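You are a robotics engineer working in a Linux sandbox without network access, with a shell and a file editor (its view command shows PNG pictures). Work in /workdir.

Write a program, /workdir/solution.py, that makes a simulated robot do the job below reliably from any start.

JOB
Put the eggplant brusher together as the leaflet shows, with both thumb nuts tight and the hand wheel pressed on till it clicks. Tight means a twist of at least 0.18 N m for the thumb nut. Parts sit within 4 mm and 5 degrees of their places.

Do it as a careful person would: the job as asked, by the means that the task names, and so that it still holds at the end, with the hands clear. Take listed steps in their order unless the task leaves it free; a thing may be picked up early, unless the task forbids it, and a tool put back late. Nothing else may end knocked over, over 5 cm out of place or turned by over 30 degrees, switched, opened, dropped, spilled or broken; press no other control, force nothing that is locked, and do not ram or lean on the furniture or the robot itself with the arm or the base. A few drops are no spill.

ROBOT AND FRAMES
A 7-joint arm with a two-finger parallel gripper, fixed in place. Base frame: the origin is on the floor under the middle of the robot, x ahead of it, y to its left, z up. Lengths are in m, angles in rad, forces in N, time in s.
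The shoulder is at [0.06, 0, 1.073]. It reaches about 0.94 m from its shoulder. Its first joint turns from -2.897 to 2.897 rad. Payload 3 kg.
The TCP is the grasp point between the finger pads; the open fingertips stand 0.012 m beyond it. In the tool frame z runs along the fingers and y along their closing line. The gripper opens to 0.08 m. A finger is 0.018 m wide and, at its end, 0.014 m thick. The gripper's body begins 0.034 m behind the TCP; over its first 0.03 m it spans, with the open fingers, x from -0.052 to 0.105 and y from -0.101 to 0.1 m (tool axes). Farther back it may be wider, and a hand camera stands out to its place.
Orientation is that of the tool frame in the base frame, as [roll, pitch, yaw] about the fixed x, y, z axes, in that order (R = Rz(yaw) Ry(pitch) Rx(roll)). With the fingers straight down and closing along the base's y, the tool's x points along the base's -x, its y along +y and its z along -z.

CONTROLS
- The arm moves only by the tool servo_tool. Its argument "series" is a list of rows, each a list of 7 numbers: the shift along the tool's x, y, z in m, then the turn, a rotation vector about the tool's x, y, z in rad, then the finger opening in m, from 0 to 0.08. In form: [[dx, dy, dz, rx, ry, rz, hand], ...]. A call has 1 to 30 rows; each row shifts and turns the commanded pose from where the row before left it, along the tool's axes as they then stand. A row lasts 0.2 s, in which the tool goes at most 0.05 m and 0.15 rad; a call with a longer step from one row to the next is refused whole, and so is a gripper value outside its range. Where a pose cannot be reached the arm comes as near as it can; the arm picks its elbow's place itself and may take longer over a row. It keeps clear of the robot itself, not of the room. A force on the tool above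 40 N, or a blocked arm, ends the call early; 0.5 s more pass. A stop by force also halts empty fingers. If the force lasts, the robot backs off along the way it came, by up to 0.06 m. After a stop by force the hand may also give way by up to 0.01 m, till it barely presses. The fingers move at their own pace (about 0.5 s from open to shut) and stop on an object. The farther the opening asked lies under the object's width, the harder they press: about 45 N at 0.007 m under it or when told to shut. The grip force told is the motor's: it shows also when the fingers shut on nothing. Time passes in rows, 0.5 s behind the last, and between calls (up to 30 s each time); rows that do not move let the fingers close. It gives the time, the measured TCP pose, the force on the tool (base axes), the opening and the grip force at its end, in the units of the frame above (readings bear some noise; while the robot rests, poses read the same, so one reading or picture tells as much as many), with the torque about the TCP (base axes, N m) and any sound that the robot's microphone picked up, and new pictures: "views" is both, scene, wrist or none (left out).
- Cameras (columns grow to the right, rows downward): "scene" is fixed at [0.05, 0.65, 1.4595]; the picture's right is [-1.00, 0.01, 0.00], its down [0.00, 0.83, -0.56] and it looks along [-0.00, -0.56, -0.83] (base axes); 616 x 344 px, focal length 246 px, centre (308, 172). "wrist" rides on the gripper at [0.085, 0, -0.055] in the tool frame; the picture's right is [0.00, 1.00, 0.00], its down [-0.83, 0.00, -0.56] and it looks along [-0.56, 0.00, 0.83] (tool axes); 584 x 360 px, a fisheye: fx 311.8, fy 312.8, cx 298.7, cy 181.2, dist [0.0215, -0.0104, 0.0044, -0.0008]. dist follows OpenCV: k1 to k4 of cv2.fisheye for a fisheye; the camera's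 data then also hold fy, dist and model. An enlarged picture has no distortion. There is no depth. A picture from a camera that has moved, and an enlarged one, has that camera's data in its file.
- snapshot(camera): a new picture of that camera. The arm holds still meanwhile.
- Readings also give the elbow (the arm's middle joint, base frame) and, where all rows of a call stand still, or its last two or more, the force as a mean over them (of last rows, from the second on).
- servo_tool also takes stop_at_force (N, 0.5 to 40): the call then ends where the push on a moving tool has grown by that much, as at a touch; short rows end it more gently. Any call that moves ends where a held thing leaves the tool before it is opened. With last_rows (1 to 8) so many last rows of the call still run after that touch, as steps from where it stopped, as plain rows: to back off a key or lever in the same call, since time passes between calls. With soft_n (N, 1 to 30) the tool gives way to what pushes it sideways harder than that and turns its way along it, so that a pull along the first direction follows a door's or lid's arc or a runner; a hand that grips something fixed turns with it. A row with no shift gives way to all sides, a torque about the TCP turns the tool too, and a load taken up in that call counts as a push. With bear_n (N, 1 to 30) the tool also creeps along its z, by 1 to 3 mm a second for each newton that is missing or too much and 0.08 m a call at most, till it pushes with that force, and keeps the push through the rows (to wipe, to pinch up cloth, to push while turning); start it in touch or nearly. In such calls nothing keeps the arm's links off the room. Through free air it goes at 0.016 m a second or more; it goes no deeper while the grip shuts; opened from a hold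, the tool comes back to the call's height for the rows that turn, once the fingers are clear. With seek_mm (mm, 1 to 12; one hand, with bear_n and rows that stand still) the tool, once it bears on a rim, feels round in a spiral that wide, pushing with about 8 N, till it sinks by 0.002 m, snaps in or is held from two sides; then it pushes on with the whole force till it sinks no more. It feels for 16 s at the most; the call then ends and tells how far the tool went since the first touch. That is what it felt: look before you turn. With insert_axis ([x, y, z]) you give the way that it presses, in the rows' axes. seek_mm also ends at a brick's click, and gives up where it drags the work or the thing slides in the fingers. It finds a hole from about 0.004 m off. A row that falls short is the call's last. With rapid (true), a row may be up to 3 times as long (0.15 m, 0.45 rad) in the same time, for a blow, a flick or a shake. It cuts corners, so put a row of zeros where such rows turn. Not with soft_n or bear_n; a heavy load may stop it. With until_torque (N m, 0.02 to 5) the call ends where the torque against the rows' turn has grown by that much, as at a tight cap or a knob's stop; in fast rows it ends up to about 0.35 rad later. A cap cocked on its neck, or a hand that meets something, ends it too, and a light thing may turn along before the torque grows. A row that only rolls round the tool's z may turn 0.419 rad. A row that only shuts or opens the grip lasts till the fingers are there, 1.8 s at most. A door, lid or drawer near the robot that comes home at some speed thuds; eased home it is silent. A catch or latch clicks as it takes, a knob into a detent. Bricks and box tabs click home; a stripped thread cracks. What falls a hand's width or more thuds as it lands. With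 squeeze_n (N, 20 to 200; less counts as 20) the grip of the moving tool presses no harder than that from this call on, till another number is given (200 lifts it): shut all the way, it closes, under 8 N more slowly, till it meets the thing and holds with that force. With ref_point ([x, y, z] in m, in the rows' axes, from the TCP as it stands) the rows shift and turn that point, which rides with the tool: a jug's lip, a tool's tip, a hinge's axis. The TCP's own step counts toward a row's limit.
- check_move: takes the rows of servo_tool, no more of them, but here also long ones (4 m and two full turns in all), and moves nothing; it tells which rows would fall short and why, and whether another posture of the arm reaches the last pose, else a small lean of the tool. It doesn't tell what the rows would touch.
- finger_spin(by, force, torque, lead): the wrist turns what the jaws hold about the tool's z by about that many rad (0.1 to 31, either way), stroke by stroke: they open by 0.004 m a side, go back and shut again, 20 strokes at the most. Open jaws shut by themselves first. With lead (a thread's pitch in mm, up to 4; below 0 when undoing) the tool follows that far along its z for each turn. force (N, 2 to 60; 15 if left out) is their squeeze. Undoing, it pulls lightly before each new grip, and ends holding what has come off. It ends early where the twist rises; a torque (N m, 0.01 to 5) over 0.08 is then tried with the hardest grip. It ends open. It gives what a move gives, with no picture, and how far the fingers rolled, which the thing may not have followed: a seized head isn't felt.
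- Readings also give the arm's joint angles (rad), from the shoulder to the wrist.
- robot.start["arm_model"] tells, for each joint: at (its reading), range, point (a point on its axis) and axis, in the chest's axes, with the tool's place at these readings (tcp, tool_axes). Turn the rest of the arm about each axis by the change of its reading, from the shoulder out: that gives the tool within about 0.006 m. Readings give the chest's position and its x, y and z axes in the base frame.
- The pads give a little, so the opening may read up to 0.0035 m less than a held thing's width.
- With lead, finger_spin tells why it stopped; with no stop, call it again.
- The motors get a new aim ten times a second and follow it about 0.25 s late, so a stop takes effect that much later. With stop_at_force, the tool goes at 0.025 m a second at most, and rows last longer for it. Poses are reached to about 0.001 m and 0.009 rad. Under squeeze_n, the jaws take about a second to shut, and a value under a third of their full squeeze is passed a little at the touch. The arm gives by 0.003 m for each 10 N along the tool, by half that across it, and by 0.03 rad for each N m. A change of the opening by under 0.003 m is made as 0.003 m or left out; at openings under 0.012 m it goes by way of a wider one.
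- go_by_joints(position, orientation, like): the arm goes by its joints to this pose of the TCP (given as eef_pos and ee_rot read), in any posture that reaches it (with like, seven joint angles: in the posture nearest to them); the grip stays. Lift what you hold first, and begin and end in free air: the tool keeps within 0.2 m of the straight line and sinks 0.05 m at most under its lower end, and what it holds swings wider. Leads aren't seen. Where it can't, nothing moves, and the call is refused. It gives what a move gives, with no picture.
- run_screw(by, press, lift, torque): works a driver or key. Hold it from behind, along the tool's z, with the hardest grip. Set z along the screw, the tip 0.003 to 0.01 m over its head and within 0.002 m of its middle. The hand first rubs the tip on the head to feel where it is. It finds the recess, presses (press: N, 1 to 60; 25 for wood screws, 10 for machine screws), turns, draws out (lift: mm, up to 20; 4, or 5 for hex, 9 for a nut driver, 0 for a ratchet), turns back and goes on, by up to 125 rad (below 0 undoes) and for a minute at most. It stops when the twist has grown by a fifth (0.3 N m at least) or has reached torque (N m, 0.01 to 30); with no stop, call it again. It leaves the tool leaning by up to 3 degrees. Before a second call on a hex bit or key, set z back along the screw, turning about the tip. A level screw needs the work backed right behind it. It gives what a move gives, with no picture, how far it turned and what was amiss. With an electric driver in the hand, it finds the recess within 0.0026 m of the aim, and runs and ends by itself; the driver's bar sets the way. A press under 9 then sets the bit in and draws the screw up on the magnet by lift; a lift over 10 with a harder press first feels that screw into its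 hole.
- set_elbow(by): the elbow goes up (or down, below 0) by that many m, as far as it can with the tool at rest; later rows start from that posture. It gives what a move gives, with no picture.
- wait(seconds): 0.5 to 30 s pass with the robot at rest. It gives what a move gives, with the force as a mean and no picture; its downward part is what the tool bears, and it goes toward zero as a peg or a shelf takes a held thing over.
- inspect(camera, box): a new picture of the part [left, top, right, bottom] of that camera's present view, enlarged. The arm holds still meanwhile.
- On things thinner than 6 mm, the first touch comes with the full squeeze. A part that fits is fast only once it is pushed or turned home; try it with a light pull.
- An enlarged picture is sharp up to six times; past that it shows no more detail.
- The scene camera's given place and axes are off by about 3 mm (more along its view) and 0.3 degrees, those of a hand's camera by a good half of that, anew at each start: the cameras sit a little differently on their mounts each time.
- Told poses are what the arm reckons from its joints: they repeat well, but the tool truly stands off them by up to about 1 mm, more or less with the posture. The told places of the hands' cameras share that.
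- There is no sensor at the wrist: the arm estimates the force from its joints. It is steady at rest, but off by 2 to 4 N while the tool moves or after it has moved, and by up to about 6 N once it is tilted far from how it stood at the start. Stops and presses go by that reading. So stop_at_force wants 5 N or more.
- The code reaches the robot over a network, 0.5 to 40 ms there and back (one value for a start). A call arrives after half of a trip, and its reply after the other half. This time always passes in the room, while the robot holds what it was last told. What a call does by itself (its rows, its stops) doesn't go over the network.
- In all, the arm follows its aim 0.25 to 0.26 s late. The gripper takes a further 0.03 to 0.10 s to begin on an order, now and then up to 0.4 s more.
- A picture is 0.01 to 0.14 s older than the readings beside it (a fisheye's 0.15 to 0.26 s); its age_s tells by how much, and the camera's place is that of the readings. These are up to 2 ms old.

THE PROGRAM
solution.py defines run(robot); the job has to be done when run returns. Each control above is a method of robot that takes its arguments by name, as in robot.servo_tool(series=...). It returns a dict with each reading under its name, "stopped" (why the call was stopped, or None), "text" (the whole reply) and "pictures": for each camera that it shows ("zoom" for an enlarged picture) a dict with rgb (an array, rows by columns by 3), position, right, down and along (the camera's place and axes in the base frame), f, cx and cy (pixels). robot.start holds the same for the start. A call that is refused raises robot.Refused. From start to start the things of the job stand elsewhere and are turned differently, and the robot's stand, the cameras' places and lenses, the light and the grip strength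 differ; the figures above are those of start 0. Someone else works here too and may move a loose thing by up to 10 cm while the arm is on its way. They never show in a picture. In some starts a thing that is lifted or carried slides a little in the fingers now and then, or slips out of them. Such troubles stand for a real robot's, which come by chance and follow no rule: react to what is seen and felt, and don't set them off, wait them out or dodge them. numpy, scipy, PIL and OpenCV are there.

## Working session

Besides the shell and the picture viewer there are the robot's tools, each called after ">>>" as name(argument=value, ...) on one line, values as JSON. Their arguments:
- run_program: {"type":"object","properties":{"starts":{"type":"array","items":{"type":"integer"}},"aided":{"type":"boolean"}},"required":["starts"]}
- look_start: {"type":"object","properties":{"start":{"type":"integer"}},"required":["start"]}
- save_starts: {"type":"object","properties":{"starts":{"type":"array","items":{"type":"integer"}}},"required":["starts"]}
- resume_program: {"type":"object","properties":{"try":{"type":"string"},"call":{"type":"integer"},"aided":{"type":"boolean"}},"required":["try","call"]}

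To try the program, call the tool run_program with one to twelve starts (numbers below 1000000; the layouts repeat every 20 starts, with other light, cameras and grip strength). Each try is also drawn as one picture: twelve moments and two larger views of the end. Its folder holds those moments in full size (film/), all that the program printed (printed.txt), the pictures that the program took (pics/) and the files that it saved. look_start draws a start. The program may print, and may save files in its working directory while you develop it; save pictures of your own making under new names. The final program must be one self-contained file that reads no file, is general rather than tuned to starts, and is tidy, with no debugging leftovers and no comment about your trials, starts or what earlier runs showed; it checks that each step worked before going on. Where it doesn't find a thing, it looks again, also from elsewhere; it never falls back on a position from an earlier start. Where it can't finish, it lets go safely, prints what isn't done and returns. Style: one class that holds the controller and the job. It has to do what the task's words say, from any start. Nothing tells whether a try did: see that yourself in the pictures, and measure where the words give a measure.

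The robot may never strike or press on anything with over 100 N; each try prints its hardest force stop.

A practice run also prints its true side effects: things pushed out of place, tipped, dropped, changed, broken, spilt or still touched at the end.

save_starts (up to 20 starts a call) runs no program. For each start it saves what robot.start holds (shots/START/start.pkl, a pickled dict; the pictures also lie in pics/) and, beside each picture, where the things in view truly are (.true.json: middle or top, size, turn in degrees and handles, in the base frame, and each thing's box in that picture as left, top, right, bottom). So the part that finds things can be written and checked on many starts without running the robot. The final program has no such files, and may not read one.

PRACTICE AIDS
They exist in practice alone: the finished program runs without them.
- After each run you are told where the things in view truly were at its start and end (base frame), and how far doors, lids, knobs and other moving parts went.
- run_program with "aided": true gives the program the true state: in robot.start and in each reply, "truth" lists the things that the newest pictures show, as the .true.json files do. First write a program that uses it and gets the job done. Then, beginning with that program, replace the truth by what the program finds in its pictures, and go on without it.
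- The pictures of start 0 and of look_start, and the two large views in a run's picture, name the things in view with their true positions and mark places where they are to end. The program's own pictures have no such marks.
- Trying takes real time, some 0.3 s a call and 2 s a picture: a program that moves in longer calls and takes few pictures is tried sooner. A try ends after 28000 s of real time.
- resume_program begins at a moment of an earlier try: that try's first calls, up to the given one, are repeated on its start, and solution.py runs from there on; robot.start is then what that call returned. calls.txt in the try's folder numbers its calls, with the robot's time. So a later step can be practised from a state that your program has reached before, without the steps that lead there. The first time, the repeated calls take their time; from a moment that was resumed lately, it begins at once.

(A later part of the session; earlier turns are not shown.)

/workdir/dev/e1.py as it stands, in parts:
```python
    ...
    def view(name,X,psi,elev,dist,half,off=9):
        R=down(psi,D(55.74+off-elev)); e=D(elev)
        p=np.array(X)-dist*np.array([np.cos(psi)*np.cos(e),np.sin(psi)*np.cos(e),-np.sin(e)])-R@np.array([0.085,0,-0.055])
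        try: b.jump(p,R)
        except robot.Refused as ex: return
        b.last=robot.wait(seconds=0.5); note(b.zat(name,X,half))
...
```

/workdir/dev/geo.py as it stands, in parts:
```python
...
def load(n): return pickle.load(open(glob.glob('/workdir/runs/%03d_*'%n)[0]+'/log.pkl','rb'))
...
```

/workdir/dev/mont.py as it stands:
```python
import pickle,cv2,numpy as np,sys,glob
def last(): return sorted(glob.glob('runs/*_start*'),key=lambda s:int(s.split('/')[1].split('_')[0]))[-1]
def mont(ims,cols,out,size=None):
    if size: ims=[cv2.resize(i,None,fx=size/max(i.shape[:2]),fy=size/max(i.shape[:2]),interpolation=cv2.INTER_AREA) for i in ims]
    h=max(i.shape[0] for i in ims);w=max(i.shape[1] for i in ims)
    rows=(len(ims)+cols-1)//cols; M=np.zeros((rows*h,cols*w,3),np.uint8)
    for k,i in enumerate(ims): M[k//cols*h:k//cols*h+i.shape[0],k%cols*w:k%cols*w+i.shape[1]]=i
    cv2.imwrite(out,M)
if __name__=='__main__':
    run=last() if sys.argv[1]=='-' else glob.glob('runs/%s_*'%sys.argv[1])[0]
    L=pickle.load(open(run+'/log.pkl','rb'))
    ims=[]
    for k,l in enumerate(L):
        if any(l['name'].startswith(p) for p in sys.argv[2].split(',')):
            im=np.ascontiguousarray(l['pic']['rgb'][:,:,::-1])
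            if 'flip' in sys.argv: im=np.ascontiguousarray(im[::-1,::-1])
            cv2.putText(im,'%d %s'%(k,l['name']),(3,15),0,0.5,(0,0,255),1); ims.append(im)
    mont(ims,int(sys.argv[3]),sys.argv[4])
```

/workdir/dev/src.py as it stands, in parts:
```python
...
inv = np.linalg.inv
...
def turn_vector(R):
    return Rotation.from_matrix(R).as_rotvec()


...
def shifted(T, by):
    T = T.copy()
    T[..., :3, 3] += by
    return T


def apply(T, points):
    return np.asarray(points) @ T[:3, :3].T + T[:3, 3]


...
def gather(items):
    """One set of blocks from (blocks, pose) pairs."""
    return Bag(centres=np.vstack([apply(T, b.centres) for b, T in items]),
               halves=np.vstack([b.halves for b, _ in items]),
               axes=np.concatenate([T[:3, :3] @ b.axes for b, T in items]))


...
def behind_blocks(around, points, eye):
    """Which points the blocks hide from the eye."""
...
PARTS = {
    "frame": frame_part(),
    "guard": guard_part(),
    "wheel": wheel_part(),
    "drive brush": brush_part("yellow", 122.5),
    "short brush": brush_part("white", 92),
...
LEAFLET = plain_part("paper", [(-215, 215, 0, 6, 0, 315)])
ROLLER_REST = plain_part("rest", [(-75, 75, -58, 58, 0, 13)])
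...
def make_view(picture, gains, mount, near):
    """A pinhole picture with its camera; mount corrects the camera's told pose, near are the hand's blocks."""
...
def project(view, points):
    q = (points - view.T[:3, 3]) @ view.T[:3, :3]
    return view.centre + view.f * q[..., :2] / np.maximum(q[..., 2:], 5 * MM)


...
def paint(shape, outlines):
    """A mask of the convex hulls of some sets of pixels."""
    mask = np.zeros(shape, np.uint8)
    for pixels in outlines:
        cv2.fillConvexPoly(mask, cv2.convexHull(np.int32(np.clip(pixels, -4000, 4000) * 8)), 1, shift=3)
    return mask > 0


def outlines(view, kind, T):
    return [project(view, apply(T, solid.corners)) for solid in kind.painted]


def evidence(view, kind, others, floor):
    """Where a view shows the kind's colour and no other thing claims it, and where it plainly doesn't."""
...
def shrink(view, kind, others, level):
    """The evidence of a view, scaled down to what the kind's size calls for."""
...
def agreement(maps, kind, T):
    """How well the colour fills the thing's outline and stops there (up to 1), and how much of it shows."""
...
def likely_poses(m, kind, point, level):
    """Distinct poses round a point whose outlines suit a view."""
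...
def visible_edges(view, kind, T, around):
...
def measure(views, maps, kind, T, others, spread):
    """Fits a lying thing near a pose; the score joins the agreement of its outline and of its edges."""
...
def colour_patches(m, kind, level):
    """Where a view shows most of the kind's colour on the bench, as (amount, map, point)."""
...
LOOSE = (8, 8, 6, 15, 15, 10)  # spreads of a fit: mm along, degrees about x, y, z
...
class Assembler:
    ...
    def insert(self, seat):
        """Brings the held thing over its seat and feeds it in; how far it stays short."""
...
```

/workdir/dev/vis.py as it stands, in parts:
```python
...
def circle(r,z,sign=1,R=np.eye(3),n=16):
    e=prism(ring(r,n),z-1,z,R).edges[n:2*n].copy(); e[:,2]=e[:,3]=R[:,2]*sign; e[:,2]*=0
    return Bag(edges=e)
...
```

```bash
cd /workdir && cat > dev/off.py <<'E'
import pickle,glob,sys,os,time; sys.path.insert(0,'/workdir/dev')
exec(''.join(open('/workdir/dev/%s.py'%n).read() for n in('a_geometry','b_parts','c_vision','d_job')))
from mont import mont
def raw(run): return pickle.load(open(glob.glob('/workdir/runs/%s*'%run)[0]+'/views.pkl','rb'))
def view_of(d):
    t=d['told']; v=make_view(dict(rgb=d['rgb'],position=t[:3,3],right=t[:3,0],down=t[:3,1],along=t[:3,2],f=d['f'],cx=d['centre'][0]+.5,cy=d['centre'][1]+.5),d['gains'],inv(t)@d['T'],d['near']); v.d=d; return v
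def views(run,lo=0,hi=1e9): return [view_of(d) for d in raw(run) if 'rgb' in d and lo<=d['n']<=hi]
def things(v,*but): return [Bag(name=n,kind=PARTS.get(n) or (LEAFLET if n=='leaflet' else ROLLER_REST),T=T,seat=None) for n,T in v.d['things'] if n not in but]
def fmt(T): return '[%s | %s]'%(' '.join('%.1f'%v for v in T[:3,3]*1000),' '.join('%.1f'%v for v in np.degrees(turn_vector(T[:3,:3]))))
def draw(view,items):
    im=np.ascontiguousarray(view.rgb[:,:,::-1]).copy()
    for kind,T,col in items:
        for u in project(view,apply(T,kind.points[visible_edges(view,kind,T,[])])): cv2.circle(im,(int(u[0]*16),int(u[1]*16)),12,col,-1,cv2.LINE_AA,4)
    return im
def hsv(v): return cv2.cvtColor(cv2.GaussianBlur(v.rgb.astype(np.float32),(0,0),1.0)*v.d['gains'],cv2.COLOR_RGB2HSV)
E
cat > dev/t5.py <<'E'
exec(open('/workdir/dev/off.py').read())
for run in ['017']+['019_start%d'%s for s in range(201,211)]:
    V=views(run,23,150); th=things(V[-1]); out=[]
    for t in th:
        if t.name!='keeper': continue
        px=[]
        for v in V:
            m=cv2.erode(np.uint8(paint(v.shape,outlines(v,t.kind,t.T)[:1])),np.ones((5,5),np.uint8))>0
            if m.sum()>200 and not behind_blocks(gather([(v.near,np.eye(4))]+[(x.kind.blocks,x.T) for x in th if x is not t]),apply(t.T,t.kind.corners[4:8]),v.T[:3,3]).any(): px.append(np.r_[np.median(hsv(v)[m],0),v.masks['dark'][m].mean()])
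        px=np.array(px)
        if len(px): out.append('h %3.0f s %.2f-%.2f v %.2f-%.2f dark %.2f'%(np.median(px[:,0]),px[:,1].min(),px[:,1].max(),px[:,2].min(),px[:,2].max(),px[:,3].min()))
    print(run[-3:],np.round(V[0].d['gains']*100,2),' | '.join(out))
E
python3 dev/t5.py
```

```text
017 [0.4  0.4  0.44] h 212 s 0.03-0.11 v 0.17-0.35 dark 0.66 | h 218 s 0.04-0.40 v 0.09-0.29 dark 0.87
201 [0.44 0.44 0.47] h 245 s 0.03-0.06 v 0.17-0.27 dark 0.98 | h 278 s 0.03-0.08 v 0.13-0.33 dark 0.87
202 [0.46 0.47 0.51] h 215 s 0.03-0.08 v 0.29-0.35 dark 0.88 | h 262 s 0.03-0.05 v 0.24-0.37 dark 0.95
203 [0.35 0.35 0.39] h 219 s 0.05-0.10 v 0.09-0.25 dark 0.97 | h 257 s 0.04-0.08 v 0.17-0.23 dark 0.94
204 [0.36 0.35 0.36] h 239 s 0.04-0.10 v 0.20-0.26 dark 0.77 | h 273 s 0.03-0.07 v 0.20-0.29 dark 0.89
205 [0.45 0.44 0.42] h 225 s 0.05-0.17 v 0.23-0.32 dark 0.94 | h 232 s 0.04-0.24 v 0.15-0.30 dark 0.81
206 [0.34 0.37 0.41] h 223 s 0.04-0.09 v 0.19-0.36 dark 0.87 | h 222 s 0.04-0.11 v 0.19-0.27 dark 0.87
207 [0.44 0.43 0.43] h 243 s 0.04-0.07 v 0.19-0.30 dark 0.87 | h 262 s 0.04-0.13 v 0.17-0.38 dark 0.96
208 [0.44 0.43 0.45] h 224 s 0.04-0.11 v 0.20-0.26 dark 0.90 | h 255 s 0.04-0.07 v 0.20-0.32 dark 0.81
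209 [0.43 0.45 0.5 ] h 267 s 0.04-0.06 v 0.26-0.59 dark 0.13 | h 266 s 0.04-0.06 v 0.27-0.46 dark 0.11
210 [0.49 0.52 0.6 ] h 270 s 0.04-0.06 v 0.29-0.58 dark 0.15 | h 212 s 0.05-0.10 v 0.25-0.48 dark 0.24
```

```bash
cd /workdir && cat > dev/t6.py <<'E'
exec(open('/workdir/dev/off.py').read())
V=views('018',23,32); th=things(views('018',33,40)[0]); ks=[t for t in th if t.name=='keeper']
others=[t for t in th if t.name not in('keeper','nut','packet')]+ks[:1]
ims=[]
for v in V:
    own,lack=evidence(v,PARTS['keeper'],others,0.751)
    m=v.rgb[:,:,::-1].copy(); m[own]=(0,0,255); m[~own&~lack]//=3; ims.append(m)
mont(ims,3,'/workdir/v/a.png',530)
maps=[shrink(v,PARTS['keeper'],others,0.741) for v in V]
for val,m,p in sorted((p for m in maps for p in colour_patches(m,PARTS['keeper'],0.741)),key=lambda p:-p[0]): print(round(val,2),np.round(p,3))
E
python3 dev/t6.py
```

```text
0.51 [0.452 0.381 0.751]
0.48 [0.441 0.373 0.751]
0.48 [0.443 0.412 0.751]
0.41 [0.877 0.538 0.751]
0.38 [0.768 0.603 0.751]
0.33 [0.822 0.283 0.751]
0.33 [0.438 0.435 0.751]
0.27 [0.423 0.555 0.751]
0.22 [0.821 0.279 0.751]
```

View /workdir/v/a.png

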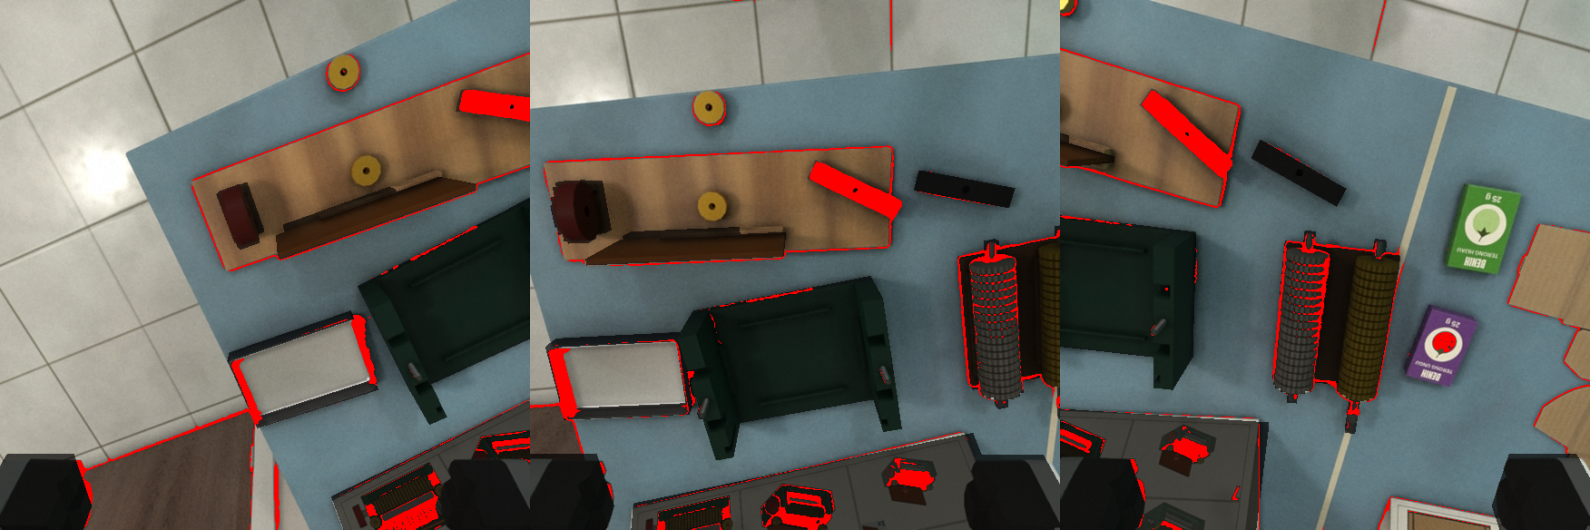

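```bash
cd /workdir && cat >> dev/t6.py <<'E'
kind=PARTS['keeper']
for val,m,p in sorted((p for m in maps for p in colour_patches(m,kind,0.741)),key=lambda p:-p[0])[:8]:
    print('patch',np.round(p,3))
    for T in likely_poses(m,kind,p,0.741)[:3]:
        ray = m.view.T[:3, 3] - apply(T, kind.middle)
        a,S=max(((agreement(maps,kind,S),S) for h in np.arange(0,0.021,0.004) for S in [shifted(T,ray*h/ray[2])]),key=lambda x:x[0][0])
        f=measure(V,maps,kind,S,others,LOOSE)
        print('   ',fmt(S),np.round(a,2),'->',fmt(f.T),'score %.2f f %.2f q %.2f seen %.2f'%(f.score,f.filled,f.quality,f.seen))
E
python3 dev/t6.py | tail -n +10
```

```text
patch [0.452 0.381 0.751]
    [445.2 394.7 749.0 | 0.0 0.0 18.0] [0.69 2.67] -> [446.1 395.0 748.2 | 1.0 0.1 15.3] score 0.83 f 0.74 q 0.81 seen 2.69
    [445.2 394.7 749.0 | -0.0 -0.0 -162.0] [0.69 2.67] -> [446.1 395.0 748.2 | -0.1 1.5 -164.7] score 0.83 f 0.74 q 0.81 seen 2.69
    [445.6 394.5 777.0 | -21.9 178.7 0.0] [0.71 2.68] -> [446.2 394.5 776.2 | 24.0 -178.0 -1.3] score 0.68 f 0.74 q 0.61 seen 2.69
patch [0.441 0.373 0.751]
    [445.7 395.5 749.0 | 0.0 0.0 14.0] [0.71 2.67] -> [446.0 394.9 748.1 | 0.8 0.3 15.4] score 0.82 f 0.74 q 0.79 seen 2.69
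    [445.7 395.5 749.0 | -0.0 -0.0 -166.0] [0.71 2.67] -> [446.0 394.9 748.1 | -0.4 1.2 -164.6] score 0.82 f 0.74 q 0.79 seen 2.69
    [445.2 395.1 777.0 | -28.2 177.8 0.0] [0.7  2.67] -> [446.2 394.5 775.9 | -24.0 178.4 0.8] score 0.69 f 0.74 q 0.64 seen 2.69
patch [0.443 0.412 0.751]
    [446.1 395.1 745.0 | 0.0 0.0 14.0] [0.73 2.7 ] -> [446.1 394.8 747.9 | 0.5 0.1 15.3] score 0.81 f 0.74 q 0.78 seen 2.69
    [446.1 395.1 745.0 | -0.0 -0.0 -166.0] [0.73 2.7 ] -> [446.1 394.8 747.9 | -0.1 0.7 -164.7] score 0.81 f 0.74 q 0.78 seen 2.69
    [445.4 396.8 773.0 | -21.9 178.7 0.0] [0.73 2.68] -> [446.2 394.6 775.9 | 24.0 -178.2 -0.8] score 0.68 f 0.74 q 0.61 seen 2.69
patch [0.877 0.538 0.751]
    [897.4 542.7 741.0 | 0.0 0.0 54.0] [0.85 0.63] -> [897.4 542.7 741.0 | 0.0 0.0 54.0] score 0.47 f 0.85 q 0.00 seen 0.63
    [897.4 542.7 741.0 | -0.0 -0.0 -126.0] [0.85 0.63] -> [897.4 542.7 741.0 | -0.0 -0.0 -126.0] score 0.47 f 0.85 q 0.00 seen 0.63
    [902.7 547.6 761.0 | -81.7 160.4 0.0] [0.85 0.64] -> [902.7 547.6 761.0 | -81.7 160.4 0.0] score 0.43 f 0.85 q 0.00 seen 0.64
patch [0.768 0.603 0.751]
    [784.8 618.0 741.0 | 0.0 0.0 32.0] [0.58 0.42] -> [784.8 618.0 741.0 | 0.0 0.0 32.0] score 0.34 f 0.58 q 0.00 seen 0.42
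    [784.8 618.0 741.0 | -0.0 -0.0 -148.0] [0.58 0.42] -> [784.8 618.0 741.0 | -0.0 -0.0 -148.0] score 0.34 f 0.58 q 0.00 seen 0.42
    [793.5 611.2 761.0 | -43.5 174.7 0.0] [0.61 0.44] -> [793.5 611.2 761.0 | -43.5 174.7 0.0] score 0.30 f 0.61 q 0.00 seen 0.44
patch [0.822 0.283 0.751]
    [812.9 275.2 754.0 | -94.8 48.3 94.8] [0.2  1.73] -> [815.1 272.3 758.1 | -122.1 68.1 78.4] score 0.27 f 0.14 q 0.40 seen 1.74
    [805.4 285.7 741.0 | 0.0 0.0 126.0] [0.12 1.7 ] -> [804.8 282.5 740.3 | -3.3 9.7 121.5] score 0.24 f 0.11 q 0.28 seen 1.75
    [805.4 285.7 741.0 | 0.0 0.0 -54.0] [0.12 1.7 ] -> [804.8 282.5 740.3 | -8.4 -2.8 -58.2] score 0.24 f 0.11 q 0.28 seen 1.75
patch [0.438 0.435 0.751]
    [445.2 394.7 749.0 | 0.0 0.0 18.0] [0.69 2.67] -> [446.1 395.0 748.2 | 1.0 0.1 15.3] score 0.83 f 0.74 q 0.81 seen 2.69
    [445.2 394.7 749.0 | -0.0 -0.0 -162.0] [0.69 2.67] -> [446.1 395.0 748.2 | -0.1 1.5 -164.7] score 0.83 f 0.74 q 0.81 seen 2.69
    [445.6 394.5 777.0 | -21.9 178.7 0.0] [0.71 2.68] -> [446.2 394.5 776.2 | 24.0 -178.0 -1.3] score 0.68 f 0.74 q 0.61 seen 2.69
patch [0.423 0.555 0.751]
    [431.1 590.4 749.0 | 0.0 0.0 144.0] [0.63 0.48] -> [432.1 589.8 749.0 | 3.6 -0.9 141.6] score 0.87 f 0.64 q 1.00 seen 0.49
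    [431.1 590.4 749.0 | 0.0 0.0 -36.0] [0.63 0.48] -> [432.1 589.8 749.0 | 0.7 2.8 -38.4] score 0.87 f 0.64 q 1.00 seen 0.49
    [437.6 579.4 758.0 | -104.1 37.9 104.1] [0.75 0.57] -> [439.2 578.7 758.6 | -108.7 35.6 100.6] score 0.84 f 0.68 q 1.00 seen 0.54
```

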